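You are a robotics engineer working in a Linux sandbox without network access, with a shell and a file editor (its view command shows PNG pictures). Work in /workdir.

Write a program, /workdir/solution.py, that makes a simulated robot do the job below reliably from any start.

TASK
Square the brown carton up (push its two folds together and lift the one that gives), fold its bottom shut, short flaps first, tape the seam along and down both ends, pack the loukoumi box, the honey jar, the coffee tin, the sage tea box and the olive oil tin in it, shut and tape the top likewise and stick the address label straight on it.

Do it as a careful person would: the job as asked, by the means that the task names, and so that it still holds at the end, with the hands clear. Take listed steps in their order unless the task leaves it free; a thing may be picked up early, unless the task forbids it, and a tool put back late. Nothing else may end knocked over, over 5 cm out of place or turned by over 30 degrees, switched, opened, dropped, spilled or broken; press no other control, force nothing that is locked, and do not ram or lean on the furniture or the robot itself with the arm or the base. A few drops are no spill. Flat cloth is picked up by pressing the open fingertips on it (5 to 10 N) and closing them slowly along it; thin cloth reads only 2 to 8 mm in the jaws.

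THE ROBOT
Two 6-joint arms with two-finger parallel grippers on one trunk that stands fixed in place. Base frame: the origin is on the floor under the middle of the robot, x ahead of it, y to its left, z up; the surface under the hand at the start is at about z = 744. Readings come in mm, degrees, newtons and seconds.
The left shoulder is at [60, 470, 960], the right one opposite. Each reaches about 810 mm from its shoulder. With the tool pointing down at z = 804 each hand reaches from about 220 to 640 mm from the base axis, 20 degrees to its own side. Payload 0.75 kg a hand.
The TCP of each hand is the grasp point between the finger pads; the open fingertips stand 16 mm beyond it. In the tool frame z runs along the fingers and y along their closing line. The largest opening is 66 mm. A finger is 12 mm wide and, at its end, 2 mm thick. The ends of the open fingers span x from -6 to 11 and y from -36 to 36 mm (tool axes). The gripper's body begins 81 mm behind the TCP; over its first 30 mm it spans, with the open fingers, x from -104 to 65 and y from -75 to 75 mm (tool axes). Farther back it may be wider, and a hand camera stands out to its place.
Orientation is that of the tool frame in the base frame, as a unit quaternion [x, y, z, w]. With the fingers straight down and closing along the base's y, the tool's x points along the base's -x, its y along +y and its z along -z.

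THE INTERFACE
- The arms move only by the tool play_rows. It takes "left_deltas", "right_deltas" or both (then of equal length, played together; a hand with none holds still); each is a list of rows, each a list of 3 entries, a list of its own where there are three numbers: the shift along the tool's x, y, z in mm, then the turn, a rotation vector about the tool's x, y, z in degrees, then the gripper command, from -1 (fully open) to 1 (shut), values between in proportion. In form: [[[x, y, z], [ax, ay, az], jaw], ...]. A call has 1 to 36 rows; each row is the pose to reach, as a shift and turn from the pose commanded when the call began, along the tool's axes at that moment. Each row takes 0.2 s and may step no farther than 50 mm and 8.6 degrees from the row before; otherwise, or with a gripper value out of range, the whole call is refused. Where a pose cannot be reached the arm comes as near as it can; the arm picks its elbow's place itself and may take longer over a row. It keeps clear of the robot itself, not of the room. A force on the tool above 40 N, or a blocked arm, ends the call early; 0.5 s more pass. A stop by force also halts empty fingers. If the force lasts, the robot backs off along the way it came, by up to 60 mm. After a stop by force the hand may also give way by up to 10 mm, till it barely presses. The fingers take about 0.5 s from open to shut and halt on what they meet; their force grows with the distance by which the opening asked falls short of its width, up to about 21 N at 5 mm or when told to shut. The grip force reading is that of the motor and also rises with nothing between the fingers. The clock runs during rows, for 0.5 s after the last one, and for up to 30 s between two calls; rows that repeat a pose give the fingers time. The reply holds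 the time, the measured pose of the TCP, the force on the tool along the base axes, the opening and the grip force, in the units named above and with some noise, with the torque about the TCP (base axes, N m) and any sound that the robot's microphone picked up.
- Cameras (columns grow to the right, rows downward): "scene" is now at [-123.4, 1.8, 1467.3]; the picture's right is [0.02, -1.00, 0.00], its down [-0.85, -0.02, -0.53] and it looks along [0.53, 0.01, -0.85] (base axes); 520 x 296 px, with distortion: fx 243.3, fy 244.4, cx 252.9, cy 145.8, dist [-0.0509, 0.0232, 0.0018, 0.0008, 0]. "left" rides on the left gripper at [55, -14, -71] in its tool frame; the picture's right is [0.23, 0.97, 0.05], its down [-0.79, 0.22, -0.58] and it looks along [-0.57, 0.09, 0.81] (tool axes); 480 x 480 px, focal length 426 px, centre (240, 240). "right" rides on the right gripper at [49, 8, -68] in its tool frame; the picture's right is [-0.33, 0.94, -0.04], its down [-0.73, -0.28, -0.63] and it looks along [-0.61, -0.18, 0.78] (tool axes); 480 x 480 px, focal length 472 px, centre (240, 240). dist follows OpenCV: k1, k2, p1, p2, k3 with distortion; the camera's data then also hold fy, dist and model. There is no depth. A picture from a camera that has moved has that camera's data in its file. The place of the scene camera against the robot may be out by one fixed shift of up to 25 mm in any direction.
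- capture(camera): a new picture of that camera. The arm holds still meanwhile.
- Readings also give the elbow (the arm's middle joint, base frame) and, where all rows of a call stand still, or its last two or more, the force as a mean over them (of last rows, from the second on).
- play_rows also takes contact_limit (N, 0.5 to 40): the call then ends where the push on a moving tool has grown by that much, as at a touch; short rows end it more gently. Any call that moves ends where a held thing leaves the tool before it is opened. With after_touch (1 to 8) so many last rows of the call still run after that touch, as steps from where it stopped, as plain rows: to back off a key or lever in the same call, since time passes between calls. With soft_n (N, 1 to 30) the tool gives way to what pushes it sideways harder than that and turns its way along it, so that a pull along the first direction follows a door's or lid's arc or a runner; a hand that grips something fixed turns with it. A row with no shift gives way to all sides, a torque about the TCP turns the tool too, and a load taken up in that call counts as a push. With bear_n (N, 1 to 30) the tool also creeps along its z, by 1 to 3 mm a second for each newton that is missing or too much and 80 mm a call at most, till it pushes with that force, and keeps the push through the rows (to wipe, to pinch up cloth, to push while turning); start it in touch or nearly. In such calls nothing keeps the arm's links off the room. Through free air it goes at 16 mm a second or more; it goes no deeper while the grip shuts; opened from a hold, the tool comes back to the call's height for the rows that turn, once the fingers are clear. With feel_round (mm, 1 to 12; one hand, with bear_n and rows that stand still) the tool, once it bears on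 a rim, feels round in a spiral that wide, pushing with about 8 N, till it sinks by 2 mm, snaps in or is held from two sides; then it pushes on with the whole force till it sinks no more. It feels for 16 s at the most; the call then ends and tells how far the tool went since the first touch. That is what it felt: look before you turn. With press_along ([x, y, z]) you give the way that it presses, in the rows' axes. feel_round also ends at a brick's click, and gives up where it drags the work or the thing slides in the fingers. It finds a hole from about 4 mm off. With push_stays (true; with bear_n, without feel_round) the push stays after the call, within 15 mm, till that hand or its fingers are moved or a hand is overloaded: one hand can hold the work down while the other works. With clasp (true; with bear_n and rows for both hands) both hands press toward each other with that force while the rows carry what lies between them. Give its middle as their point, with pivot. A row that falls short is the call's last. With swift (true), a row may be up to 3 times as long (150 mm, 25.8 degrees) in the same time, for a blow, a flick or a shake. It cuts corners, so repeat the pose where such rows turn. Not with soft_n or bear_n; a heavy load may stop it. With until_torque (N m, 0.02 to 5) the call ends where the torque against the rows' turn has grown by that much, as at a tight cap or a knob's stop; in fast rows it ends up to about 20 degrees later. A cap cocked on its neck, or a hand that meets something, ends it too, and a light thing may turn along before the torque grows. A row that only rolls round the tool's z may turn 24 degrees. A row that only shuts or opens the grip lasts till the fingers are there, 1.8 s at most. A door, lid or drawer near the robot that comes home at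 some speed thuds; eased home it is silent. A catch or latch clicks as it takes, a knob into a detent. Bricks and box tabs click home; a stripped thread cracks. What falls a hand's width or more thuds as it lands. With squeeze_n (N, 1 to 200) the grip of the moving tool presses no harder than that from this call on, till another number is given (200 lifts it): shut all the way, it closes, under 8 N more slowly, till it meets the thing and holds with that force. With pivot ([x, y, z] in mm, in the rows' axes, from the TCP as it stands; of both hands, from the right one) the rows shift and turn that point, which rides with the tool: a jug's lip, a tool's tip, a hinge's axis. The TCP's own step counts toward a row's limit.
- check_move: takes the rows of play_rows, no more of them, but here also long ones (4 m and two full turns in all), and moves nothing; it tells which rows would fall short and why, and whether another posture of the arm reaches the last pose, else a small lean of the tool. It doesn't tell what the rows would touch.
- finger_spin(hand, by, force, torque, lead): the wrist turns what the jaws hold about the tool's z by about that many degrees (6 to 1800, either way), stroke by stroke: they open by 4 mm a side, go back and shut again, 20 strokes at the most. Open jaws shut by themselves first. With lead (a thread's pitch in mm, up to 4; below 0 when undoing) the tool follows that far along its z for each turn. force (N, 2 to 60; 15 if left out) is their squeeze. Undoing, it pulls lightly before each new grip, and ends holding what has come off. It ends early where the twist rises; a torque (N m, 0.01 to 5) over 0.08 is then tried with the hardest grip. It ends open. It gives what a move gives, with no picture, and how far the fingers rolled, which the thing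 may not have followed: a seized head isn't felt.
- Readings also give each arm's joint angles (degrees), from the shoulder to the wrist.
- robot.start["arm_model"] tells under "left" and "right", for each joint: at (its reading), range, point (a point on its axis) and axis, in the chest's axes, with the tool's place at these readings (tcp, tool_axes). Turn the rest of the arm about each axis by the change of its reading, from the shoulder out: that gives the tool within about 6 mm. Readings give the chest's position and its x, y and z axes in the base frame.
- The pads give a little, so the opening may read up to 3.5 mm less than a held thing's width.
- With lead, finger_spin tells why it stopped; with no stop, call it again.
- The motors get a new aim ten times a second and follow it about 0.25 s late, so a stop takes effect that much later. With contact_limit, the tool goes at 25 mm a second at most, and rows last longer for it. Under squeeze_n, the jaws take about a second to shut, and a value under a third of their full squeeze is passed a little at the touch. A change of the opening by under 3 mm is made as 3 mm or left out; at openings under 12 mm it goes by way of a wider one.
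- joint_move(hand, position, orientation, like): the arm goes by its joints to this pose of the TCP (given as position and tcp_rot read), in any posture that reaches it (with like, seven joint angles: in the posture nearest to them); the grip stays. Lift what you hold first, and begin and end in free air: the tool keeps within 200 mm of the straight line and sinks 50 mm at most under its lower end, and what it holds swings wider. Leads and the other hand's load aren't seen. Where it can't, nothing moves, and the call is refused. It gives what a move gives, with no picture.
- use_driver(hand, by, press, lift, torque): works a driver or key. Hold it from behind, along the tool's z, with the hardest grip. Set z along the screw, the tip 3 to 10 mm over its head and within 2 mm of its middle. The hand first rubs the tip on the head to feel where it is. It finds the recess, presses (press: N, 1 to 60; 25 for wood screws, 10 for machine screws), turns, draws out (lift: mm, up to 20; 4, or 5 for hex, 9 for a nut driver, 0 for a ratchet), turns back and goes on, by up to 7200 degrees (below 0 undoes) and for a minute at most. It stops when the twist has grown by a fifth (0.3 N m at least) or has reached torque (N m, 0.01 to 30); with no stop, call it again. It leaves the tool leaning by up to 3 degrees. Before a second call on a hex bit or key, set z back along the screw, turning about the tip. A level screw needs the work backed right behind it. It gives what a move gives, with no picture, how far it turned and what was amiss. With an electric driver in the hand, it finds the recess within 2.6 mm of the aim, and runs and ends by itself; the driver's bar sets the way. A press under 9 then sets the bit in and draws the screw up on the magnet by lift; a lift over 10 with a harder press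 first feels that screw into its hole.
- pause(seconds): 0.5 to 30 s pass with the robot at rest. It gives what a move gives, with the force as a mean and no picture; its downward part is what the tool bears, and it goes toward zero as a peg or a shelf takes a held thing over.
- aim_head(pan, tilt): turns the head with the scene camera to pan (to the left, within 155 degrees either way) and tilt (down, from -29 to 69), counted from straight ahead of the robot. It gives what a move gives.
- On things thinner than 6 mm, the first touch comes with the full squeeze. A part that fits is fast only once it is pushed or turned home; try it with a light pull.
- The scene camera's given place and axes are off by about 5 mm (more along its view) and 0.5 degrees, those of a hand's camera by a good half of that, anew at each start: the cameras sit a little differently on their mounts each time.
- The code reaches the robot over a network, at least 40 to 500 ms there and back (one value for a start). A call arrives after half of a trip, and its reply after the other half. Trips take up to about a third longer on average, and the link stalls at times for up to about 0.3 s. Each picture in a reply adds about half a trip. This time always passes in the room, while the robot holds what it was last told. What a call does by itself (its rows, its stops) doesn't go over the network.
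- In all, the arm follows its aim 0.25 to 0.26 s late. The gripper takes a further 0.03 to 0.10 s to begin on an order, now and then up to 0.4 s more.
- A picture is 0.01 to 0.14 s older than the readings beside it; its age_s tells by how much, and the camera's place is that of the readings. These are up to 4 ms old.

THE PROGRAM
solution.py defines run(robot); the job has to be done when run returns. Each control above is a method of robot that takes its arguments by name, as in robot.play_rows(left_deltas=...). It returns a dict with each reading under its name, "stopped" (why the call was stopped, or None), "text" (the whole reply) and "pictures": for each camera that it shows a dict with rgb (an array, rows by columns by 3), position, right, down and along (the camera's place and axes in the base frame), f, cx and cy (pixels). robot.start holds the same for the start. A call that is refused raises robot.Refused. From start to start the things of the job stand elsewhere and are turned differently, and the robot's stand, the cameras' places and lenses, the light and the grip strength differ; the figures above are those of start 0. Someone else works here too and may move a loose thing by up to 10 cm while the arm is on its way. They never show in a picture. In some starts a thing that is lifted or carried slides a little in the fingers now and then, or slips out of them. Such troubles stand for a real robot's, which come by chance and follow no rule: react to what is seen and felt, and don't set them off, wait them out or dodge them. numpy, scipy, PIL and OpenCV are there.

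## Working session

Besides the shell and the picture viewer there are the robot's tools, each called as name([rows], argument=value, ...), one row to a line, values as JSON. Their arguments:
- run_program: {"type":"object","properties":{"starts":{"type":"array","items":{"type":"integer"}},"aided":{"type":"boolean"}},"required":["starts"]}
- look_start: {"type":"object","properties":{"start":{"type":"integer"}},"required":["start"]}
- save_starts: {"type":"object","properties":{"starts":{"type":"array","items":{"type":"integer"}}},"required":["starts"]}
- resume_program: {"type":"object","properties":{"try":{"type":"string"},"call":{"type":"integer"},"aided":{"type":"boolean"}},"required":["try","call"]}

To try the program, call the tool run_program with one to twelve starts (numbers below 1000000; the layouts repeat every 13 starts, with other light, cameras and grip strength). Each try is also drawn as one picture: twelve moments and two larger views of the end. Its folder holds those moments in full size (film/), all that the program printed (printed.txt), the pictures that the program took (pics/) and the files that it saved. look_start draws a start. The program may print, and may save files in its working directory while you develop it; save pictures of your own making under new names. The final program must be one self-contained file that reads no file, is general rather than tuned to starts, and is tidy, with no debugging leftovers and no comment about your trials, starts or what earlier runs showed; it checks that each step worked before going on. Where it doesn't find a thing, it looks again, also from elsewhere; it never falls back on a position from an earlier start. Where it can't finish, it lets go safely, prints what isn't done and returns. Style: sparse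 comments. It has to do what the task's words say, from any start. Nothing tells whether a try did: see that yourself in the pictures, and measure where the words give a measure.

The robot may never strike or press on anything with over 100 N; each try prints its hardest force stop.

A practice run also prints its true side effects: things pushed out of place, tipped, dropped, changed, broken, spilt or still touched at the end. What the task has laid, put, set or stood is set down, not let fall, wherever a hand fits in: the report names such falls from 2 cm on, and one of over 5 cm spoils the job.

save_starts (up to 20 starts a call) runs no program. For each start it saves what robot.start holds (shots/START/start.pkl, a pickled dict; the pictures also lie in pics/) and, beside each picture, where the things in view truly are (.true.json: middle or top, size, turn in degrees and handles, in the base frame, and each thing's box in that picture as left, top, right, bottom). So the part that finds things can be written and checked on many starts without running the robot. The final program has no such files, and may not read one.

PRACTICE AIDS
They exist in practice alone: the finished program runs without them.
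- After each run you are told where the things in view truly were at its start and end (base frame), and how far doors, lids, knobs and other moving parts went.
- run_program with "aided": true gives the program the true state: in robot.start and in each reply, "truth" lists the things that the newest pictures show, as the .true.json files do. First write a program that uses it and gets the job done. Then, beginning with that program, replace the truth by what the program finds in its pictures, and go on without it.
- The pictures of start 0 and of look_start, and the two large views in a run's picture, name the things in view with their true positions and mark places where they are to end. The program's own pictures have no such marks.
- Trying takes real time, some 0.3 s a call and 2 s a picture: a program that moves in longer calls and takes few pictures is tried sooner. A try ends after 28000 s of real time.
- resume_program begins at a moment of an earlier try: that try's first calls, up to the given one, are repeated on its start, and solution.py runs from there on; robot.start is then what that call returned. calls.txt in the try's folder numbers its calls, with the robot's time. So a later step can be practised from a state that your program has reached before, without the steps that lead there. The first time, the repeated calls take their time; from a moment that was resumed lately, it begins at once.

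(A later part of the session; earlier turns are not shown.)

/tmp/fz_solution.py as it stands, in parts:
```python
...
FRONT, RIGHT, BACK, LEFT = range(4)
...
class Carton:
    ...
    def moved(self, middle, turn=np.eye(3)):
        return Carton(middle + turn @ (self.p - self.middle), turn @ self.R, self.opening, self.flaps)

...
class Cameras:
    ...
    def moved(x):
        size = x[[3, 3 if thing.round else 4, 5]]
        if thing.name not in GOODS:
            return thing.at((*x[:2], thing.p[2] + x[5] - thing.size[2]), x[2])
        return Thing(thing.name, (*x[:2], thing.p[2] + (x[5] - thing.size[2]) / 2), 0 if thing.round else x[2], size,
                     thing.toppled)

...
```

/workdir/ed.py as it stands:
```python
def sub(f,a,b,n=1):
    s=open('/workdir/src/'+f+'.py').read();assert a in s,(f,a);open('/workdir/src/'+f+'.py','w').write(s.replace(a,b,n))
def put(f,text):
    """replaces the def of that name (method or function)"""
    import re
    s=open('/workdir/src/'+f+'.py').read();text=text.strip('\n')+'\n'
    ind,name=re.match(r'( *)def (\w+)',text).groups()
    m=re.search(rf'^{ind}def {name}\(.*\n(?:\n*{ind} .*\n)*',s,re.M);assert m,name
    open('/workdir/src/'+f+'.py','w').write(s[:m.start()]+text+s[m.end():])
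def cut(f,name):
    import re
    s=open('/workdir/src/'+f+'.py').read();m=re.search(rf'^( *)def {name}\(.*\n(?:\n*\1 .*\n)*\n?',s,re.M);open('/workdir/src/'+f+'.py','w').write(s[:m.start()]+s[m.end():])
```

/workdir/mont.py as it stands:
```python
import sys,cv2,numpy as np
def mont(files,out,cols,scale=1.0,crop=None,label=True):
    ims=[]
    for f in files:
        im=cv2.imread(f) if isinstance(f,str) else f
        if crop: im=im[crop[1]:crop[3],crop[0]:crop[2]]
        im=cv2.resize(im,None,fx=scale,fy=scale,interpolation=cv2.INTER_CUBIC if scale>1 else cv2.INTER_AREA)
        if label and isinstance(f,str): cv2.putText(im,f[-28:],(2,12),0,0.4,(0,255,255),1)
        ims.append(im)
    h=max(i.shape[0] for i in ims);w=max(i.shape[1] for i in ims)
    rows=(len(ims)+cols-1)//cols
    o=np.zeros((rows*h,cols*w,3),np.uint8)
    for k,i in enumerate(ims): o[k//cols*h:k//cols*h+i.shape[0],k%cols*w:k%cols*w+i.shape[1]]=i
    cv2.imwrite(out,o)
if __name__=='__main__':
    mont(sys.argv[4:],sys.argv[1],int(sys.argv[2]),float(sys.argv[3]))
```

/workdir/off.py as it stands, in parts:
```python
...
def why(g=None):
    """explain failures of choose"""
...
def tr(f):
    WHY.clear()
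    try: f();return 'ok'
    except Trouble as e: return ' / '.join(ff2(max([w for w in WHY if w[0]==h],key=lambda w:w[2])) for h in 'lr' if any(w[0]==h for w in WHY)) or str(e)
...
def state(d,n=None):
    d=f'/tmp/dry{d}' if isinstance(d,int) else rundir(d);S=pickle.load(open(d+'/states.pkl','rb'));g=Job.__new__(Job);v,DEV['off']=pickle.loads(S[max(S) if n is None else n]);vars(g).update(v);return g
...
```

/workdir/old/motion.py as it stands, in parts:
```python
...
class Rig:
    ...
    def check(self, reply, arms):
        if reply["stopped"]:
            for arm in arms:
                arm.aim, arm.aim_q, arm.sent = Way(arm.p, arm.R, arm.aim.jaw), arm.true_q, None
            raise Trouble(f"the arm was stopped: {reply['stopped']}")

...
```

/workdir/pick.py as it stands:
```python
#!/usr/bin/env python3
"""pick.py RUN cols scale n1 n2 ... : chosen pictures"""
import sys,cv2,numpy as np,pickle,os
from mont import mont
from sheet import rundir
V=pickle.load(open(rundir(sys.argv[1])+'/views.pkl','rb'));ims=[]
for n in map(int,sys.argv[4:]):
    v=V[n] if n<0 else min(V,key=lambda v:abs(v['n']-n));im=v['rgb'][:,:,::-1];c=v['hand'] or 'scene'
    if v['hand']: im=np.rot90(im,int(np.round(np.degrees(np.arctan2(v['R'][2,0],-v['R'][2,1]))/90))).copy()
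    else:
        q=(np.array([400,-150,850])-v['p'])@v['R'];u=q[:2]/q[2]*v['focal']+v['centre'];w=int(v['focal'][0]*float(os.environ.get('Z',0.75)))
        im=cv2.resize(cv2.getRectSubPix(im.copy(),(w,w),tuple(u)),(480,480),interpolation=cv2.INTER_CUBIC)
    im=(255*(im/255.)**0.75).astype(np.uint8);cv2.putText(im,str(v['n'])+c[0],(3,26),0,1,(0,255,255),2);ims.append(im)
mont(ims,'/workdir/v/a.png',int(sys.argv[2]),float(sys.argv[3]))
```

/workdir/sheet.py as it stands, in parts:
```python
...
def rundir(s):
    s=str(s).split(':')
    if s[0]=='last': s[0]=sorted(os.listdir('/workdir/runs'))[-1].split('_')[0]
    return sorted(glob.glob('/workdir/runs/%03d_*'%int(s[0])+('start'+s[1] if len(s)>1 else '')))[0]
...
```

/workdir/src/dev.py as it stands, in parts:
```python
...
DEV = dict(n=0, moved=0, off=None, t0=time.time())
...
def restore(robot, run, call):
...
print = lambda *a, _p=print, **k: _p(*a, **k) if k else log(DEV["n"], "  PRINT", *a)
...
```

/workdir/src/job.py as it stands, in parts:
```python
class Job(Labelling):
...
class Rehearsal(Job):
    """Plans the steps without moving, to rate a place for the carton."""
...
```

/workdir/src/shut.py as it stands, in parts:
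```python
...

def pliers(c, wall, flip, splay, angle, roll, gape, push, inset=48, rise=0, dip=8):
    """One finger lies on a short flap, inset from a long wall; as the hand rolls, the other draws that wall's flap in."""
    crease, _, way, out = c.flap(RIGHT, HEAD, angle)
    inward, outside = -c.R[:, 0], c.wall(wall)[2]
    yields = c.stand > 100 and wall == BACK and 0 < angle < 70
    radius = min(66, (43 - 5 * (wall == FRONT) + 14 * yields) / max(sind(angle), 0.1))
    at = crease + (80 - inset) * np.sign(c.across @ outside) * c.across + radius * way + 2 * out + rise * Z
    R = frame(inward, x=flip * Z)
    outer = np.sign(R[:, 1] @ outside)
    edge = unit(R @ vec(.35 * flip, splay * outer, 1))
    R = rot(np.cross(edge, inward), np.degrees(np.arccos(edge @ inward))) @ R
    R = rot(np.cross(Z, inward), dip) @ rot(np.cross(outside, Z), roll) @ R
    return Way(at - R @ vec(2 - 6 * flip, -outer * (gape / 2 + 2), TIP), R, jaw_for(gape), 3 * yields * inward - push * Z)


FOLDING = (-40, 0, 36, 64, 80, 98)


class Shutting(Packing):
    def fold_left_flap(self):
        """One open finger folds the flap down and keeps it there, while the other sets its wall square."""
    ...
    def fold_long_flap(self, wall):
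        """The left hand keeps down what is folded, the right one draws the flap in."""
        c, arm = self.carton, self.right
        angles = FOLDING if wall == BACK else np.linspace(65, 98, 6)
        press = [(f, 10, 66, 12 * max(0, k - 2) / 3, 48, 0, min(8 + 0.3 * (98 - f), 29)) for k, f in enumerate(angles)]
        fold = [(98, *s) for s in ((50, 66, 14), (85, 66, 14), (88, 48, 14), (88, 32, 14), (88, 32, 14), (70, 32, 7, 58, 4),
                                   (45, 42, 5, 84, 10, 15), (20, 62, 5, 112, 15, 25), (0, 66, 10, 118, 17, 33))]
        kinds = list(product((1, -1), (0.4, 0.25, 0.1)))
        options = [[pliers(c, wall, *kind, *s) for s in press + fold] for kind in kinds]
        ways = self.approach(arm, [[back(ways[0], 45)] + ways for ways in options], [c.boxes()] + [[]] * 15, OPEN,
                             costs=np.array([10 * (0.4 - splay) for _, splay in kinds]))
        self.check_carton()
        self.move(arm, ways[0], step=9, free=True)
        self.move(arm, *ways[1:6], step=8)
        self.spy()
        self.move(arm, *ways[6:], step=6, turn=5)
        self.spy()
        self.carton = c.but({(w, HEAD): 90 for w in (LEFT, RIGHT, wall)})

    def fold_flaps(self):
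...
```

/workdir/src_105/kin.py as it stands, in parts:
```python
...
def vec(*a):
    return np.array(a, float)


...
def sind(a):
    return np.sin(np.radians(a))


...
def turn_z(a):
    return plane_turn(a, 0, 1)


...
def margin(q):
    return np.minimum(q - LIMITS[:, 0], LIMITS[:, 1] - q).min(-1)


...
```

```bash
cd /workdir && cat src/motion.py src/turn.py
```

```text
# ---------------------------------------------------------------- motion

class Trouble(Exception):
    """A step did not work."""


def expect(holds, otherwise):
    if not holds:
        raise Trouble(otherwise)


SAG = vec(0, .17, .09, .75, .48, 1.5)          # degrees per N m of the arm's own weight
GIVE = vec(.7, .25, .2, .9, .7, 2.5)           # degrees per N m of outer load
RUB = vec(.12, .31, .39, .25, .25, .25)        # degrees by which a joint trails
RUB_LOAD = vec(0, .065, .03, 0, 0, 0)
OPEN, SHUT, TIP = -1.0, 1.0, 16.0
DOWN = frame(-Z, x=-X)
NO_PUSH = np.zeros(3)


def jaw_for(width):
    return float(np.clip(1 - width / 33.0, -1, 1))


class Way:
    """A waypoint: the TCP's true pose, the jaw command and the force to exert there."""

    def __init__(self, p, R, jaw=None, push=NO_PUSH):
        self.p, self.R, self.jaw, self.push = np.asarray(p, float), R, jaw, np.asarray(push, float)


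def tip_at(point, R, jaw=None, push=NO_PUSH):
    return Way(point - TIP * R[:, 2], R, jaw, push)


class Arm:
    def __init__(self, name, start):
        self.name, self.side = name, SIDE[name]
        self.trim = np.zeros(len(SPREAD))
        self.read(start)
        camera, R = View(start["pictures"][name]), Rotation.from_quat(start[name + "_tcp_rot"]).as_matrix()
        self.mount = R.T @ (camera.p - start[name + "_position"]), R.T @ camera.R
        self.aim, self.aim_q = Way(self.p, self.R, OPEN), self.q.copy()
        self.sent, self.gripped = None, False
        self.trail, self.bias, self.rub = np.zeros(6), np.zeros(6), RUB.copy()
        self.load, self.load_at, self.push_at, self.held = 0.0, np.zeros(3), np.zeros(3), []

    def read(self, reply):
        n = self.name
        q = np.delete(reply[n + "_joint angles"], 2)
        _, _, p, R = chain(n, q)
        told = Rotation.from_quat(reply[n + "_tcp_rot"]).as_matrix()
        self.q = q + joint_step(n, q, np.r_[reply[n + "_position"] - p, logm(told @ R.T)])
        self.true_q = self.q + joint_error(self.trim, own_weight(n, self.q))
        _, _, p, self.R = chain(n, self.true_q)
        self.p = p + self.trim[6:9]
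        self.force, self.width = vec(*reply[n + "_ft_force"]), reply[n + "_grip_width"]

    @property
    def tip(self):
        return self.p + TIP * self.R[:, 2]

    def solve(self, p, R, near=None, slack=1.0):
        """The posture for this pose that is nearest to near, if it is within the limits."""
        qs = postures(self.name, p - self.trim[6:9], R)
        if near is not None:
            qs = sorted(qs, key=lambda q: np.abs(wrap(q - near)).sum())[:1]
        qs = [q for q in qs if margin(q - self.trim[:6]) >= slack]
        return qs[0] if qs else None

    def learn(self, share):
        """Makes up from now on for a share of what the joints have just missed their aim by."""
        miss = np.clip(joint_step(self.name, self.q, np.r_[self.aim.p - self.p, logm(self.aim.R @ self.R.T)]), -1.2, 1.2)
        self.bias = np.clip(self.bias + share / 2 * miss, -1.2, 1.2)
        self.rub = np.clip(self.rub + share / 2 * miss * self.trail, 0, 1.5)

    def command(self, q, way, trail):
        """The pose to ask for so that the soft joints come to rest at q."""
        weight = own_weight(self.name, q)
        outer = torques(self.name, q, way.p + way.R @ self.load_at, -self.load * Z)
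        outer -= torques(self.name, q, way.p + way.R @ self.push_at, way.push)
        asked = q - joint_error(self.trim, weight) - SAG * weight - GIVE * outer + self.bias
        asked += (self.rub + RUB_LOAD * np.abs(weight + outer)) * trail
        return chain(self.name, np.clip(asked, LIMITS[:, 0] + 0.3, LIMITS[:, 1] - 0.3))[2:]


class Rig:
    def __init__(self, robot):
        self.robot = robot
        self.left, self.right = Arm("left", robot.start), Arm("right", robot.start)
        self.arms = (self.left, self.right)

    def call(self, name, **args):
        try:
            reply = getattr(self.robot, name)(**args)
        except self.robot.Refused as why:
            raise Trouble(f"{name} was refused: {why}")
        if "left_position" in reply:
            for arm in self.arms:
                arm.read(reply)
        return reply

    def jump(self, arm, p, R, q=None):
        """Goes by the joints, through free air."""
        q = arm.solve(p, R) if q is None else q
        if q is None:
            raise Trouble(f"a place is out of the {arm.name} hand's reach")
        way = Way(p, R, arm.aim.jaw)
        trail = np.clip(arm.trail + (q - arm.aim_q) / 0.15, -1, 1)
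        self.send(arm, (way, q, trail, arm.command(q, way, trail)))

    def send(self, arm, row):
        _, q, _, (p, R) = row
        reply = self.call("joint_move", hand=arm.name, position=p.tolist(), like=np.insert(q, 2, 0).tolist(),
                          orientation=Rotation.from_matrix(R).as_quat().tolist())
        arm.aim, arm.aim_q, arm.trail, arm.sent = row
        self.check(reply, [arm])

    def resume(self, arm):
        if arm.sent is None:
            self.jump(arm, arm.aim.p, arm.aim.R, arm.aim_q)

    def check(self, reply, arms):
        why = reply["stopped"] or next((key for key in reply if "out of reach" in key), None)
        if why:
            self.left.sent = self.right.sent = None
            for arm in arms:
                arm.aim, arm.aim_q = Way(arm.p, arm.R, arm.aim.jaw), arm.true_q
            raise Trouble(f"the arm was {why.split(';')[0]}")

    def move(self, arm, *ways, **how):
        self.move_both({arm: ways}, **how)

    def move_both(self, paths, step=25.0, turn=6.0, free=False, **options):
        """Straight lines through the waypoints, which the hands reach together; free: they end touching nothing."""
        for arm in paths:
            self.resume(arm)
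        rows = {arm: [(arm.aim, arm.aim_q, arm.trail, arm.sent)] for arm in paths}
        for k in range(max(map(len, paths.values()))):
            legs = {arm: (rows[arm][-1][0], ways[min(k, len(ways) - 1)]) for arm, ways in paths.items()}
            n = max(max(norm(b.p - a.p) / step, norm(logm(a.R.T @ b.R)) / turn, norm(b.push - a.push) / 3, 1)
                    for a, b in legs.values())
            n = int(np.ceil(n - 1e-6))
            for arm, (a, b) in legs.items():
                spin = logm(a.R.T @ b.R)
                for t in np.arange(1, n + 1) / n:
                    way = Way(a.p + t * (b.p - a.p), a.R @ expm(t * spin), a.jaw if b.jaw is None else b.jaw,
                              a.push + t * (b.push - a.push))
                    _, before, trail, _ = rows[arm][-1]
                    q = arm.solve(way.p, way.R, before)
                    if q is None or np.abs(q - before).max() > 45:
                        raise Trouble(f"a place is out of the {arm.name} hand's reach")
                    trail = np.clip(trail + (q - before) / 0.15, -1, 1)
                    rows[arm].append((way, q, trail, arm.command(q, way, trail)))
        self.play(rows, options)
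        for arm in paths if free else ():
            arm.learn(0.85)

    def play(self, rows, options):
        k = 1
        while k < len(next(iter(rows.values()))):
            steps = [(r, r[k][3][0] - r[k - 1][3][0], logm(r[k - 1][3][1].T @ r[k][3][1])) for r in rows.values()]
            if all(norm(shift) < 48 and norm(turn) < 8.3 for _, shift, turn in steps):
                k += 1
                continue
            for r, shift, turn in steps:
                p, R = r[k - 1][3]
                r.insert(k, (*r[k][:3], (p + shift / 2, R @ expm(turn / 2))))
        total, first = len(next(iter(rows.values()))), 1
        while first < total:
            end = first + 1
            while end < min(total, first + 36) and all(
                    norm(logm(arm.sent[1].T @ r[end][3][1])) < 150 for arm, r in rows.items()):
                end += 1
            deltas = {}
            for arm, r in rows.items():
                p0, R0 = arm.sent
                deltas[arm.name + "_deltas"] = [[(R0.T @ (p - p0)).tolist(), logm(R0.T @ R).tolist(), way.jaw]
                                                for way, _, _, (p, R) in r[first:end]]
            reply = self.call("play_rows", **deltas, **options)
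            gave = re.search(r"row (\d+).*held thing left", reply["stopped"] or "")
            if gave and not any(arm.gripped for arm in rows):
                # A flap that gives way between the fingers ends the call like a lost load.
                end = min(end, first + int(gave[1]))
                for arm in self.arms:
                    if arm.sent:
                        self.send(arm, rows[arm][end - 1] if arm in rows else (arm.aim, arm.aim_q, arm.trail, arm.sent))
            else:
                for arm, r in rows.items():
                    arm.aim, arm.aim_q, arm.trail, arm.sent = r[end - 1]
                self.check(reply, rows)
            first = end

    def jaws(self, arm, jaw, rows=3, **options):
        arm.gripped = False
        self.move(arm, *[Way(arm.aim.p, arm.aim.R, jaw, arm.aim.push)] * rows, **options)

    def grasp(self, arm, name, width, slack, squeeze=200):
        self.jaws(arm, SHUT, 7, squeeze_n=squeeze)
        expect(abs(arm.width - width) < slack, f"missed the {name}")
        arm.gripped = True

    def look(self, arm=None):
        camera = arm.name if arm else "scene"
        return View(self.call("capture", camera=camera)["pictures"][camera], arm)


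# ---------------------------------------------------------------- moving the carton

FACING = -92.0


class Handling(Squaring):
    clasp = 7

    def stand_up(self, spot):
        """Takes the lying carton by its upper flap and stands it on its foot."""
        c, arm = self.carton, self.right
        start, goal = c.middle, vec(*spot[:2], self.table + c.stand - 1)

        def turn(t):
            return turn_z(t * wrap(FACING - c.yaw)) @ rot(c.R[:, 0], -90 * t)

        def carried(w, t, high=True):
            at = start + t * (goal - start)
            return Way((vec(*at[:2], self.table + 170) if high else at) + turn(t) @ (w.p - start), turn(t) @ w.R)

        def hold(s, slant, flip, dip=0):
            crease, along, way, out = c.flap(BACK, HEAD, -dip)
            return tip_at(crease + s * along + 45 * way, frame(rot(out, slant) @ -way, y=flip * out))

        options, costs = [], []
        for s, slant, flip, dip in product((0, 25, -25), range(-10, 61, 10), (1, -1), (0, 12, 24)):
            w, first = hold(s, slant, flip), back(hold(s, slant, flip, dip), 0, 15 - 0.9 * dip)
            down, clear = carried(w, 1, False), (55 + 10 * sind(slant)) / cosd(slant)
            options.append([back(first, clear, 85), back(first, clear), back(first, 20), hold(s, slant, flip, dip),
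                            *[carried(w, t) for t in np.linspace(dip / 90, 1, 7)], down, back(down, 75)])
            costs.append(0.05 * abs(s) + 0.03 * abs(slant - 25) + 0.1 * dip)
        self.park(self.left, c.boxes())
        ways = self.approach(arm, options, [c.boxes()] * 2 + [[]] * 11, OPEN, costs=np.array(costs), room=8)
        self.check_carton()
        self.move(arm, *ways[:3], step=12)
        self.jaws(arm, SHUT, 4)
        self.carton, self.guesses = c.moved(goal + Z, turn(1)), [c]
        self.move(arm, *ways[3:-2], step=14, turn=4)
        self.move(arm, ways[-2], step=7)
        self.see_carton(4)

    def let_go_of_flap(self):
        self.jaws(self.right, jaw_for(40))
        self.move(self.right, back(self.right.aim, 75))
        self.see_carton()

    def lay_over(self):
        """Clasps the end walls with the fingertips and lays the carton on its side, its foot toward the robot."""
        c = self.carton
        a, n, turn = c.R[:, 0], c.R[:, 2], rot(c.R[:, 0], -90)
        steps = [(0, 40, 145, 0), (0, 12, 131.5, 0), (0, 0, 131.5, 0), (0, 0, 131.5, 11),
                 *[(t, 0, 172, 11) for t in np.linspace(0, 1, 5)], (1, 0, 83, 11), (1, 0, 84, 0), (1, 40, 110, 0)]

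        def way(arm, roll, t, out, height, push):
            inward, M = -c.wall(LEFT if arm is self.left else RIGHT)[2], rot(a, -90 * t)
            R = rot(np.cross(Z, inward), 5) @ M @ leaning(90, heading(inward), roll)
            at = vec(*c.middle[:2], self.table + height) + M @ (-(124 + out) * inward - 48 * n + 18 * Z)
            return Way(at - R @ vec(2, 0, TIP), R, jaw_for(24), push * M @ inward)

        paths = {arm: self.approach(arm, [[way(arm, roll, *s) for s in steps] for roll in range(0, 360, 15)],
                                    [c.boxes()] + [[]] * (len(steps) - 1), jaw_for(24)) for arm in self.arms}
        self.check_carton()
        self.carton, self.guesses = c.moved(vec(*c.middle[:2], self.table + 84), turn).upended(), [c]
        self.move_both(paths, step=8, turn=5)
        self.see_carton()

    def plan_slide(self, hold, shift, by):
        """Paths on which the open hands clasp the carton by opposite walls or corners and move it."""
        c, plans, merit = self.carton, {}, 0.15 * abs(by) + 3 * len(hold)
        merit -= (len(hold) == 1) * 0.02 * (self.clasp - 7) * abs(shift @ c.wall(hold[0])[1])
        steps = [(0, 35, 65, 0), (0, 25, 0, 0), (0, 0, 0, 0), *[(t, 0, 0, self.clasp) for t in (0, *np.linspace(0, 1, 5), 1)],
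                 (1, 0, 0, 0), (1, 25, 0, 0), (1, 35, 65, 0)]
        slants = ((0, 0), (0, 40), (-10, 20), (10, 20), (-22, 0), (22, 0)) if len(hold) == 2 else ((0, 0),)
        leans = [(tilt, roll, *slant) for tilt, roll, slant in product((3, 14, 25, 40, 55, 68), (0, 180), slants)]
        costs = np.array([0.1 * abs(skew) + 0.06 * follow for _, _, skew, follow in leans])
        stages = [c.moved(c.middle + t * shift, turn_z(t * by)) for t, *_ in steps]
        for arm, walls in zip(self.arms, (hold, [(wall + 2) % 4 for wall in hold])):
            outward = sum(c.wall(wall)[2] for wall in walls)
            edge = sum(c.wall(wall)[0] - c.middle for wall in walls) + BOARD * outward

            def way(tilt, roll, skew, follow, t, out, up, push):
                M, skew = turn_z(t * by), skew + np.clip(by, -follow, follow) * (0.5 - t)
                inward, out = M @ unit(-outward), out + 6 * cosd(tilt) + max(0, 0.6 * (19 - tilt))
                at = c.middle + t * shift + M @ edge + 33 * (len(hold) - 1) * turn_z(-skew) @ inward - out * inward
                return tip_at(at + (up + 22 - 0.3 * tilt) * Z, leaning(tilt, heading(inward) + skew, roll), OPEN,
                              -push * M @ unit(edge))

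            boxes = [stage.boxes(*walls, *product(walls, (HEAD, FOOT)), depth=65) for stage in stages]
            plans[arm] = self.choose(arm, [[way(*lean, *s) for s in steps] for lean in leans], boxes, 66, costs,
                                     room=8, mate=False)
            merit += self.rating[0]
        return merit, by, plans

    def slide(self, spot, by):
        """Moves the carton to the spot and turns it by as much of the angle as the hands can in one go."""
        c, found = self.carton, []
        shift = vec(*(spot - c.middle)[:2], 0)
        holds = [[wall, (wall + 1) % 4][:n] for wall in range(4) for n in (1, 2)]
        for turn, hold in product(np.sign(by) * np.arange(min(abs(by), 90), min(abs(by), 10) - 0.1, -10), holds):
            askew = wrap(heading(sum(c.wall(wall)[2] for wall in hold)) + turn / 2 - 112)
            if abs(askew) + abs(turn) / 2 < 30 + 20 * len(hold):
                with suppress(Trouble):
                    found.append(self.plan_slide(hold, shift, turn))
        expect(found, "there is no way to move the carton")
        _, turn, plans = max(found, key=lambda f: f[0] + 3 * (f[1] == by))
        paths = self.start_both(plans, c.boxes(), OPEN)
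        self.check_carton()
        self.carton, self.guesses = c.moved(c.middle + shift, turn_z(turn)), [c]
        self.move_both(paths, step=12)
        now = self.see_carton()
        if norm(now.middle - c.middle - shift) + 2 * abs(wrap(now.yaw - c.yaw - turn)) > 6 + 0.5 * (norm(shift) + 2 * abs(turn)):
            self.clasp = min(self.clasp + 3, 18)

    def place(self, spot, slack=12):
        """Brings the standing carton to the spot, its front wall toward the robot."""
        for _ in range(9 + int(self.leeway)):
            by = wrap(FACING - self.carton.yaw - 60) + 60
            if abs(by) < 2 + slack / 6 and norm((spot - self.carton.middle)[:2]) < slack:
                return
            self.slide(spot, by)
        raise Trouble("the carton does not get to its place")
```

```bash
cd /workdir && ./lg 109:178 | grep -e '  in ' | tail -1; cat e2.py e5.py; cat > t1.py <<'E'
from off import *
R=pickle.load(open(rundir('109:178')+'/rec.pkl','rb'))
for r in R:
    if r['n'] in (462,491,521,550): print(r['n'],r['r']['stopped'],r['r']['right_ft_force'],r['r']['right_moment'],r['r']['left_ft_force'],r['r']['right_elbow'],r['r']['right_joint angles'])
g=state('109:178',480)
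for k,t in g.things.items(): print(k,t.p,t.yaw)
print(g.table)
E
python3 t1.py; python3 pick.py 109:178 3 1 456 461 490; Q=1 ./lg 109:178 | grep -n -A12 'fold_flaps' | head -0; Q=1 ./lr 109:178 120 145 170 | grep -e ' r p' -e spy
```

```text
def main(robot):
    g=restore(robot,'099_start29',61)
    DEV['slow']=6
    for k in range(3):
        goal=g.place_for_squaring()
        if np.allclose(goal.p, g.carton.p): break
        g.drag(goal); DEV['slow']=0
    return g
def lay(g, name, wide, want):
    t = g.see_thing(name); a, b, h = t.size; del g.room[name]; plans = []
    size = (h, a, b) if wide else (h, b, a)
    for arm, tilt, roll in product(g.arms, (30, 45), (0, 180)):
        kinds = [(y, e) for y in range(0, 360, 30) for e in t.yaw + 90 * wide + np.arange(0, 360, 30 if t.round else 180)]
        paths = [righting(Thing(name, (*t.p[:2], g.table + size[2] / 2 + 1), y, size, True), t, y, wrap(e - y), tilt, roll)[::-1] for y, e in kinds]
        paths = [[back(p[0], 0, 95), back(p[0], 0, 62), p[0]] + p[3:10] + p[:9:-1] for p in paths]
        with suppress(Trouble):
            plan = g.choose(arm, paths, g.carton.boxes(), 66, np.array([0.1 * abs(wrap(y - want)) for y, e in kinds]), 10, 0, False)
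            plans.append((g.rating[0], arm, plan, kinds[paths.index(plan[0])][0]))
    if not plans: g.bring_near(t, g.berth(t)); return lay(g, name, wide, want)
    _, arm, plan, y = max(plans, key=lambda p: p[0]); log("   dbg lay", name, size, y)
    g.carry(arm, t, plan, size[1], 66, 66); g.note(t)
    g.park(arm, g.carton.boxes())
def main(robot):
    g=restore(robot,'101_start50',358); spot=g.carton.middle
    for name, wide, want in (("honey jar",0,0),("coffee tin",0,120),("sage tea box",1,200),("olive oil tin",1,-60)):
        with suppress(Trouble): g.attempt(lay, g, name, wide, want, tries=2)
        g.attempt(g.pack_at, spot, name, tries=3)
    return g
462 stopped in row 21 (right hand): the force on the tool passed its limit at 40 N (the readings are from after the stop); the commanded pose is now the measured one [-1.0, -1.1, 4.8] [-0.35, -0.33, -0.18] [-1.8, 2.9, 2.6] [258.0, -427.1, 1189.3] [12.4, 30.3, 0.0, 119.8, 67.0, 74.3, 122.1]
491 stopped in row 21 (right hand): the force on the tool passed its limit at 40 N (the readings are from after the stop); the commanded pose is now the measured one [-1.1, -1.6, 4.5] [-0.43, -0.3, -0.16] [-1.4, 1.6, 2.8] [276.1, -433.0, 1173.0] [9.7, 34.5, 0.0, 118.6, 70.2, 81.3, 115.0]
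521 stopped in row 6 (right hand): the force on the tool passed its limit at 42 N (the readings are from after the stop); the commanded pose is now the measured one [2.3, -1.8, 2.8] [-0.15, -0.13, -0.04] [-1.7, 1.4, 3.5] [216.0, -429.9, 1219.9] [14.5, 20.6, 0.0, 136.4, 80.0, 61.4, 56.7]
550 stopped in row 21 (right hand): the force on the tool passed its limit at 40 N (the readings are from after the stop); the commanded pose is now the measured one [-0.8, -2.0, 5.9] [-0.4, -0.33, -0.15] [-1.2, 1.3, 3.0] [276.0, -434.0, 1173.0] [9.4, 34.5, 0.0, 118.4, 70.3, 81.2, 115.1]
red tape gun [ 435.7 -572.4  762.2] 54.45578291196437
address label [576.5  99.2 805.3] -100.15876597009994
loukoumi box [321.2 125.7 747.7] 87.62514672396388
honey jar [291.5  23.  763. ] 0
coffee tin [291.3  -1.4 763.4] 0
sage tea box [314.7  24.  766.6] 100.07258864973552
olive oil tin [290.8   2.  762.9] 59.77103562350592
730.1972825409246
123 r p [471 -374 1009] e [-0.1 -0.5 0.7] q [1 22 79 27 98 53] F [2 0 4] w 65.6
124 r p [471 -379 1003] e [0.3 -0.1 0.1] q [-1 23 79 29 98 68] F [3 -1 3] w 65.6
126 r p [458 -353 969] e [-0.2 -0.3 -0.4] q [2 22 87 30 91 66] F [13 0 -1] w 65.6
127 r p [464 -272 918] e [1.1 -2.6 1.1] q [7 32 93 51 83 54] F [3 0 18] w 65.8
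 spy 128 (400 -180 862) y-85 t0 o89 H[-1 99 2 115] tips -98 -6 -43 | 84 -48 53 F 0 1 5 | 3 0 18
129 r p [402 -267 938] e [7.4 -6.4 1.6] q [14 13 108 37 70 57] F [-4 -3 5] w 62.7
130 r p [401 -263 935] e [6.2 1.3 8.3] q [15 18 102 35 77 76] F [-5 -1 17] w 65.4
 spy 131 (393 -184 862) y-86 t0 o88 H[-1 90 90 116] tips -99 -5 -43 | 69 -62 -1 F 0 0 4 | -5 -1 17
135 r p [420 -305 1000] e [1.5 -0.2 0.8] q [10 16 91 31 92 84] F [-4 -1 -3] w 65.7
139 r p [322 -299 968] e [0.4 1.6 -0 ] q [10 -18 144 60 49 73] F [9 1 -2] w 65.7
141 r p [333 -269 940] e [-0.1 -1.5 -0.3] q [17 -10 144 69 41 66] F [-5 -4 1] w 65.7
142 r p [333 -270 917] e [-0.6 -1.6 -1.4] q [12 -1 148 87 50 41] F [-0 2 16] w 65.2
 spy 143 (397 -184 862) y-86 t0 o88 H[-1 99 90 90] tips -69 -54 44 | 69 -47 -64 F 3 -3 14 | 0 2 16
144 r p [397 -259 939] e [-4.5 2.2 1.9] q [19 1 125 47 43 96] F [-0 -3 10] w 64.4
145 r p [398 -254 936] e [-3.7 10.5 8.3] q [22 -2 130 53 31 74] F [1 2 21] w 66.0
```

View /workdir/v/a.png

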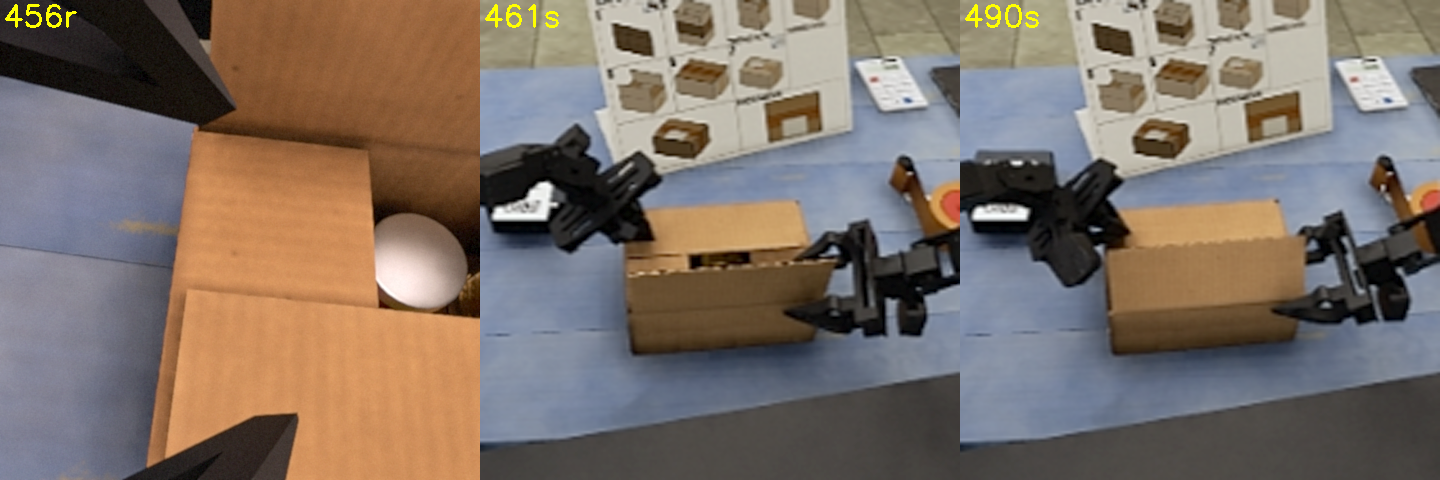

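```bash
cd /workdir && for d in runs/09[2-9]_* runs/10*; do [ -f $d/log.txt ] && grep -H 'TROUBLE.*passed its limit' $d/log.txt | sed -E 's/runs.//; s/.log.txt//; s/the arm was stopped//; s/the force on the tool passed its limit//; s/\(the readings.*//'; done; ./lg 109:178 | grep '^== 4[0-9][0-9]'; cat ph.py
```

```text
093_start22:78   TROUBLE unfold  in row 9 (right hand):  at 47 N 
093_start22:100   TROUBLE unfold  in row 9 (right hand):  at 45 N 
093_start22:123   TROUBLE unfold  in row 4 (right hand):  at 56 N 
097_start13:563   TROUBLE fold_flaps  in row 20 (right hand):  at 40 N 
097_start13:591   TROUBLE fold_flaps  in row 20 (right hand):  at 40 N 
097_start13:619   TROUBLE fold_flaps  in row 20 (right hand):  at 40 N 
097_start13:647   TROUBLE fold_flaps  in row 20 (right hand):  at 40 N 
097_start20:443   TROUBLE fold_flaps  in row 20 (right hand):  at 42 N 
097_start20:470   TROUBLE fold_flaps  in row 20 (right hand):  at 44 N 
097_start20:497   TROUBLE fold_flaps  in row 20 (right hand):  at 42 N 
097_start20:524   TROUBLE fold_flaps  in row 20 (right hand):  at 42 N 
097_start23:375   TROUBLE pack  in row 5 (right hand):  at 40 N 
099_start32:64   TROUBLE drag  in row 15 (right hand):  at 40 N 
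099_start32:495   TROUBLE fold_flaps  in row 20 (right hand):  at 40 N 
101_start48:66   TROUBLE drag  in row 20 (right hand):  at 41 N 
101_start48:87   TROUBLE drag  in row 22 (right hand):  at 41 N 
101_start48:108   TROUBLE drag  in row 22 (right hand):  at 40 N 
108_start177:538   TROUBLE fold_flaps  in row 5 (right hand):  at 49 N 
109_start178:462   TROUBLE fold_flaps  in row 21 (right hand):  at 40 N 
109_start178:491   TROUBLE fold_flaps  in row 21 (right hand):  at 40 N 
109_start178:521   TROUBLE fold_flaps  in row 6 (right hand):  at 42 N 
109_start178:550   TROUBLE fold_flaps  in row 21 (right hand):  at 40 N 
109_start178:580   TROUBLE fold_flaps  in row 20 (right hand):  at 40 N 
109_start178:610   TROUBLE fold_flaps  in row 20 (right hand):  at 40 N 
== 423 at_best_spot 1046s
== 423 shut 390 -150 760 1050s
== 423 slide 390 -150 760 -3 1050s
== 430 fold_flaps 1071s
== 433 fold_left_flap 1076s
== 462 let_go 1161s
== 480 fold_flaps 1203s
== 491 let_go 1238s
PH=list(STEPS.values())[1:]+[Job.let_go]
```

```bash
cd /workdir && cat > e2.py <<'E'
def main(robot):
    g=restore(robot,'109_start178',430)
    old=Job.fold_long_flap
    def new(s,wall):
        if wall==FRONT: DEV['slow']=2; DEV['cams']='lr'
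        old(s,wall); DEV['slow']=0
    Job.fold_long_flap=new
    g.fold_flaps()
    return g
E
./mk e2.py
```

```text
(no output)
```

resume_program(try="runs/109_start178", call=430, aided=true)

```text
start 178: the program ran to its end; ended at 1042 s after 94 calls; force stops 1, the hardest at 40 N; side effects: gift carton back top is still touched; gift carton front top is still touched; picture: runs/110_start178/film.png
truly, at the start (base frame, mm): brown carton middle [413.0, -163.0, 732.0], turned -124.0 degrees; loukoumi box middle [318.0, 124.0, 748.0], turned -92.0 degrees; brown carton inside top [375.0, -139.0, 814.0], turned -124.0 degrees; honey jar middle [311.0, 305.0, 764.0], turned -83.0 degrees; coffee tin middle [536.0, 244.0, 764.0], turned 155.0 degrees; sage tea box middle [414.0, 277.0, 767.0], turned 136.0 degrees; olive oil tin middle [404.0, 88.0, 764.0], turned -55.0 degrees; address label middle [573.0, 97.0, 805.0], turned -100.0 degrees; brown carton left bottom flap middle [362.0, -81.0, 739.0], turned to 0.0 degrees (shut 90.0, open 0.0); brown carton front bottom flap middle [336.0, -113.0, 732.0], turned to 0.0 degrees (shut 90.0, open 0.0); brown carton left wall middle [435.0, -130.0, 739.0], turned to 2.0 degrees (shut 90.0, open 0.0); brown carton back bottom flap middle [248.0, -246.0, 742.0], turned to 0.0 degrees (shut 90.0, open 0.0); brown carton back wall middle [324.0, -296.0, 742.0], turned to 178.0 degrees (shut 90.0, open 0.0); brown carton left top flap middle [508.0, -178.0, 739.0], turned to 0.0 degrees (shut 90.0, open 0.0); brown carton front top flap middle [489.0, -214.0, 732.0], turned to 0.0 degrees (shut 90.0, open 0.0); brown carton back top flap middle [400.0, -347.0, 742.0], turned to 0.0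 degrees (shut 90.0, open 0.0)
truly, at the end (base frame, mm): brown carton middle [308.0, -145.0, 783.0], turned 85.0 degrees; honey jar middle [355.0, -75.0, 771.0], turned -102.0 degrees; address label middle [573.0, 97.0, 805.0], turned -100.0 degrees; brown carton right top flap middle [397.0, -70.0, 829.0], turned to 90.0 degrees (shut 90.0, open 0.0); brown carton left top flap middle [383.0, -232.0, 829.0], turned to 90.0 degrees (shut 90.0, open 0.0); brown carton right wall middle [400.0, -30.0, 783.0], turned to 89.6 degrees (shut 90.0, open 0.0); brown carton front top flap middle [343.0, -148.0, 854.0], turned to 59.2 degrees (shut 90.0, open 0.0); brown carton back top flap middle [431.0, -154.0, 833.0], turned to 90.3 degrees (shut 90.0, open 0.0); label feeder middle [599.0, 92.0, 768.0], turned -100.0 degrees; red tape gun middle [434.0, -579.0, 759.0], turned 56.0 degrees; leaflet middle [757.0, -242.0, 863.0], turned -82.0 degrees
truly, parts that move: brown carton left bottom flap turns from 90 (shut) to 0 (open) degrees: 0 at the start, 0 to 116.3 on the way, 89.8 at the end; brown carton front bottom flap turns from 90 (shut) to 0 (open) degrees: 0 at the start, -4.8 to 90.3 on the way, 90 at the end; brown carton left wall turns from 90 (shut) to 0 (open) degrees: 2 at the start, 2 to 99.4 on the way, 89.6 at the end; brown carton back bottom flap turns from 90 (shut) to 0 (open) degrees: 0 at the start, -11.4 to 90.3 on the way, 90 at the end; brown carton back wall turns from 90 (shut) to 0 (open) degrees: 178 at the start, 80.6 to 178 on the way, 90.4 at the end; brown carton left top flap turns from 90 (shut) to 0 (open) degrees: 0 at the start, 0 to 98.6 on the way, 90 at the end; brown carton front top flap turns from 90 (shut) to 0 (open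) degrees: 0 at the start, -2.1 to 61.1 on the way, 59.2 at the end; brown carton back top flap turns from 90 (shut) to 0 (open) degrees: 0 at the start, -9.3 to 90.3 on the way, 90.3 at the end
```

```bash
cd /workdir && ./lr 110:178 455 530 | grep -e spy -e ' r p' -e '!!' | sed 's/(39[0-9] -1[45][0-9] 783) y-9[45] t0 o90//; s/tips[^|]*|/tip/; s/F [^|]*|/F/' | paste - - | sed 's/ F[^F]*$//' | cut -c1-170; python3 pick.py 110:178 3 1 $(./lg 110:178 | grep pic | tail -6 | awk '{print $1}')
```

```text
457 r p [309 -264 891] e [1.3 -1.8 -0.4] F [-6 -3 2] w 65.7	459 r p [311 -250 879] e [-0.5 -0.8 -1.5]
 spy 460  H[-1 90 90 90] tip 95 -86 -70 F -5 -4 3	463 r p [315 -235 868] e [-1.1 0.1 -1 ]
 spy 464  H[-1 90 90 90] tip 81 -75 -68 F -4 -4 3	467 r p [317 -229 862] e [-1.2 -0.8 -1.9]
 spy 468  H[-1 90 90 90] tip 75 -69 -66 F -4 -4 4	471 r p [317 -229 854] e [-1.4 0.2 -0.1]
 spy 472  H[-1 90 90 90] tip 73 -62 -67 F 2 2 4	475 r p [316 -230 846] e [-1.6 -0.7 -3 ]
 spy 476  H[-1 90 90 90] tip 75 -55 -67 F 2 2 4	479 r p [316 -231 842] e [-2.3 -1.4 -3 ]
 spy 480  H[-1 96 90 90] tip 75 -51 -68 F 1 2 7	483 r p [316 -231 839] e [-2 -1.4 -1.3]
 spy 484  H[-1 98 90 90] tip 75 -48 -67 F -1 -1 18	 spy 487  H[-1 98 90 90] tip 75 -48 -67
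488 r p [320 -230 845] e [-2 -0.8 0.2] F [-11 -5 16] w 63.7	 spy 489  H[-1 96 90 90] tip 74 -54 -64
492 r p [325 -229 853] e [-1.8 -0.2 2.3] F [-13 -6 20] w 63.3	 spy 493  H[0 94 90 90] tip 73 -61 -60
496 r p [328 -230 857] e [-2.7 -0.7 2 ] F [-16 -10 29] w 63.1	 spy 497  H[7 94 90 90] tip 72 -66 -58
500 r p [332 -230 862] e [-3.1 -1.1 1.9] F [-15 -8 28] w 63.6	 spy 501  H[14 92 90 90] tip 72 -71 -55
504 r p [339 -229 865] e [-2.5 0 4.3] F [-14 -9 30] w 62.7	 spy 505  H[24 91 90 90] tip 71 -74 -49
508 r p [348 -229 868] e [0.1 0.3 6 ] F [-12 -7 32] w 61.8	 spy 509  H[34 90 90 90] tip 70 -78 -41
512 r p [357 -229 870] e [2 0.3 6.2] F [-11 -5 29] w 61.9	 spy 513  H[41 90 90 90] tip 70 -80 -34
516 r p [360 -231 865] e [1.1 0.2 5.2] F [-8 -3 26] w 43.7	 spy 517  H[53 90 90 90] tip 71 -76 -31
520 r p [360 -233 860] e [-0.1 2.1 8.1] F [-14 -4 33] w 30.4	 spy 521  H[61 90 90 90] tip 72 -71 -30
524 !! stopped in row 2 (right hand):  at 40 N	524 r p [360 -233 861] e [-0.8 3.2 13 ]
```

View /workdir/v/a.png

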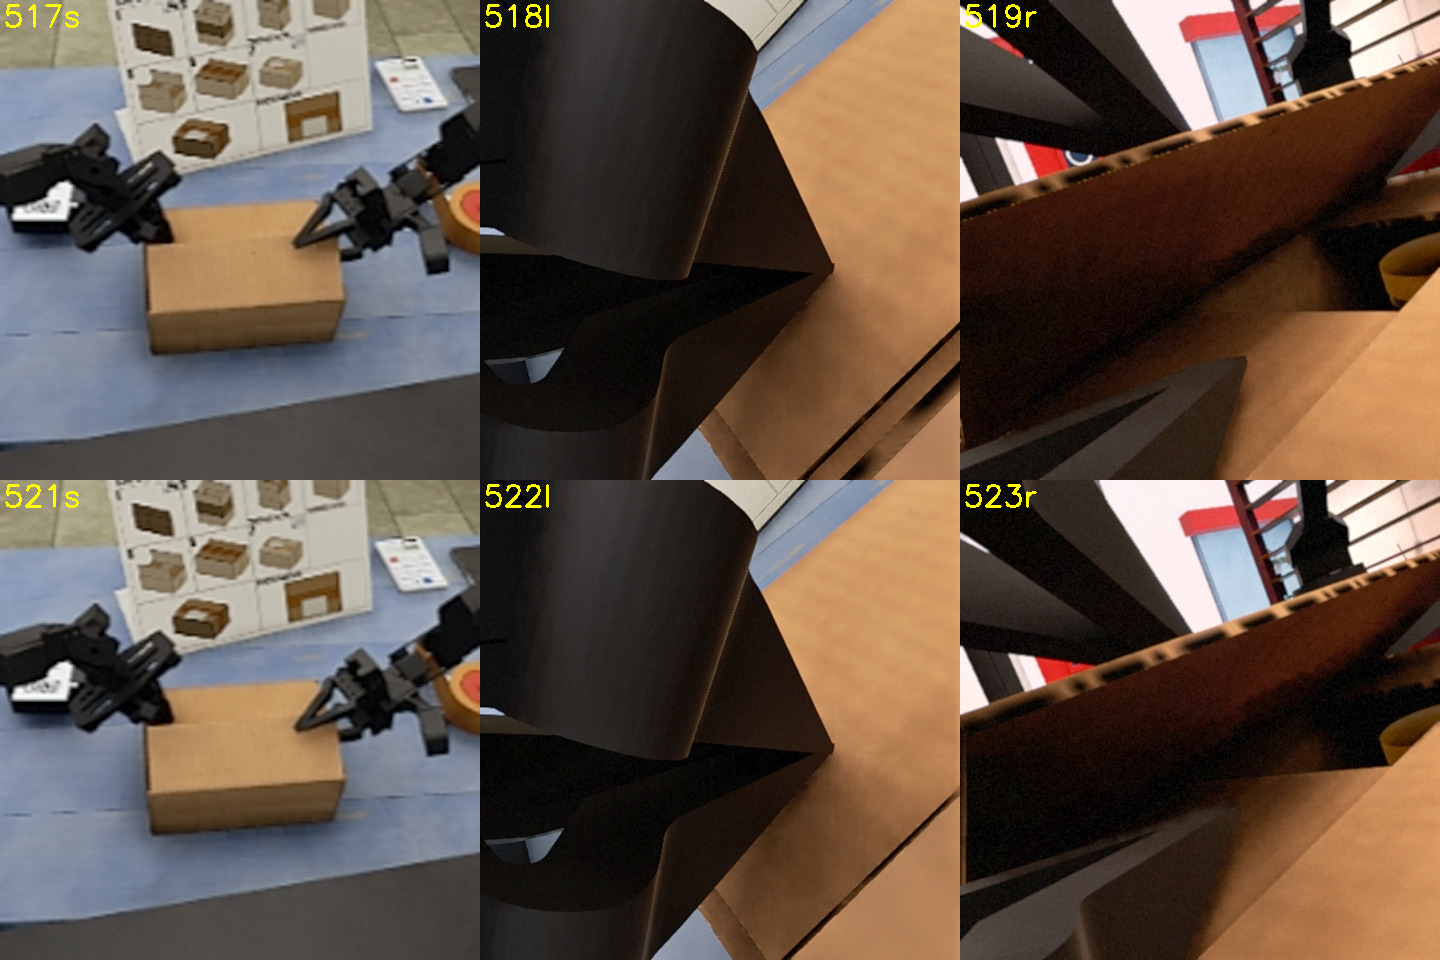

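```bash
cd /workdir && cp -r src src_110 && python3 - <<'E'
from ed import *
sub('shut','''    at = crease + (80 - inset)''','''    splay += (TAPER - splay) * sind(roll) ** 2
    rise += (TAPER - splay) * sind(roll) * radius
    at = crease + (80 - inset)''')
sub('shut','''def pliers(''','''FOLDING = (-40, 0, 36, 64, 80, 98)
TAPER = 0.4    # of a finger's back


def pliers(''')
sub('shut','''FOLDING = (-40, 0, 36, 64, 80, 98)


class''','class')
sub('shut','(0.4, 0.25, 0.1)','(TAPER, 0.25, 0.1)')
sub('shut','10 * (0.4 - splay)','10 * (TAPER - splay)')
E
grep -n LIMITS src/kin.py | head -2; ./lg 109:176 | grep -e '^== .* shut' -e '^== .*slide' | head -3; cat > t1.py <<'E'
from off import *
why()
g=state('109:176',143);c0=g.carton
old=Rehearsal.choose
def ch(s,*a,**k):
    r=old(s,*a,**k)
    if k.get('here'): L.append('%.0f/%d'%(s.rating[0],margin(r[1]-s.right.trim[:6]).min()))
    return r
Rehearsal.choose=ch
for dx,dy,yaw in product((0,-10,15),(0,20),(-86,-92,-98)):
    L=[];r=Rehearsal(g,c0.moved(c0.middle+vec(dx,dy,0),turn_z(yaw-c0.yaw)))
    print(dx,dy,yaw,tr(r.lay_strip),'%.1f'%r.merit,L)
E
python3 t1.py; ./lr 109:180 672 700 | grep -v '0 of 1 '; python3 pick.py 109:180 2 1 687 688
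```

```text
66:LIMITS = np.array([[-175, 175], [-104, 70], [20, 170], [-175, 175], [-105, 126], [-175, 175]], float)
116:    return np.minimum(q - LIMITS[:, 0], LIMITS[:, 1] - q).min(-1)
== 98 shut 365 -225 774 319s
0 0 -86 ok -17.5 ['-1/12', '-7/3']
0 0 -92 ok -13.3 ['-1/14', '-3/5']
0 0 -98 ok -12.1 ['-1/16', '-2/9']
0 20 -86 ok -14.1 ['-1/14', '-4/4']
0 20 -92 ok -12.4 ['-1/15', '-2/8']
0 20 -98 ok -11.5 ['-1/17', '-1/11']
-10 0 -86 ok -17.6 ['-1/12', '-7/3']
-10 0 -92 ok -13.4 ['-1/14', '-3/5']
-10 0 -98 ok -12.2 ['-1/15', '-2/8']
-10 20 -86 ok -21.4 ['-9/14', '-4/4']
-10 20 -92 ok -12.4 ['-1/15', '-2/7']
-10 20 -98 ok -11.5 ['-1/17', '-1/11']
15 0 -86 ok -17.5 ['-1/12', '-7/3']
15 0 -92 ok -13.6 ['-1/14', '-3/6']
15 0 -98 ok -13.5 ['-1/16', '-1/9']
15 20 -86 ok -14.1 ['-1/13', '-4/4']
15 20 -92 ok -12.3 ['-1/15', '-2/8']
15 20 -98 ok -11.7 ['-1/17', '-1/11']
672 l p [464 165 816] e [-1 2.6 -3.6] F [2 -2 3] w 30.0
673 l p [455 183 826] e [-0.7 1.5 -2.3] F [2 -3 2] w 30.0
677 l p [480 186 822] e [0.1 -1 -1.3] F [-6 6 6] w 30.0
678 l p [504 191 819] e [-0.3 -0.4 0.4] F [-5 6 5] w 30.0
679 l p [505 191 822] e [0.3 -0.8 3.5] F [-8 8 10] w 0.2
680 l p [550 198 953] e [-0.4 -1.8 0.9] F [-1 -0 -6] w 0.2
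 C 682 (440 -199 793) y-93 t0 o90 H[90 90 90 90] 0.80/436 err (-2 0 1) y-0.3 o-0 H[0 0 0 nan]
 chose l 4 of 6 score -14.3 gap 7.7 tilt 68 toward -93 [50 58 57 86 39 -14]
683 l p [406 -163 961] e [0.8 0.5 1.9] F [-12 13 2] w 0.2
 chose r 14 of 270 score -0.4 gap 61.4 tilt 13 toward -163 [27 14 82 2 96 -52]
684 r p [403 -286 1014] e [0.7 0.3 2.6] F [6 4 -1] w 65.5
 dbg still 88 180 0 -1 0
686 l p [406 -163 929] e [0.8 0.1 1.5] F [-1 2 4] w 0.2
 dbg label 20 131 1 -4 0 -5
688 TROUBLE lay_label the label is not where it should be
== 688 let_go 1846s
689 l p [406 -163 926] e [0.8 0.2 -1.6] F [3 -3 2] w 12.2
690 l p [404 -163 956] e [-1.4 0.1 0.7] F [2 -2 -6] w 12.2
691 r p [404 -287 1014] e [1.2 -0.6 2.5] F [6 3 -0] w 65.5
692 l p [328 478 1040] e [-1.6 -2.5 -0.2] F [8 0 2] w 66.0
693 r p [330 -480 1040] e [0.1 0.2 -0.2] F [7 1 4] w 65.5
 chose l 32 of 270 score -8.7 gap 62.9 tilt 60 toward -109 [39 25 65 58 73 53]
694 l p [380 5 1105] e [-0.9 -1.6 -0.8] F [-11 8 -4] w 66.0
 chose r 14 of 270 score -1.1 gap 34.7 tilt 6 toward 123 [9 -4 94 5 92 -69]
696 r p [386 -398 1063] e [-0.6 0.6 -1.8] F [-7 -1 -5] w 65.5
698 l p [328 480 1041] e [-1.5 0.1 0.7] F [7 0 2] w 66.0
699 r p [329 -480 1039] e [-0.7 0.2 -1.1] F [6 -0 4] w 65.5
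 C 700 (440 -200 793) y-92 t0 o91 H[84 83 85 83] 0.81/645 0.85/627 err (-1 -1 0) y-0.2 o0 H[-6 -7 -5 -7]
== 700 lay_label 1883s
== 700 take_label 1883s
```

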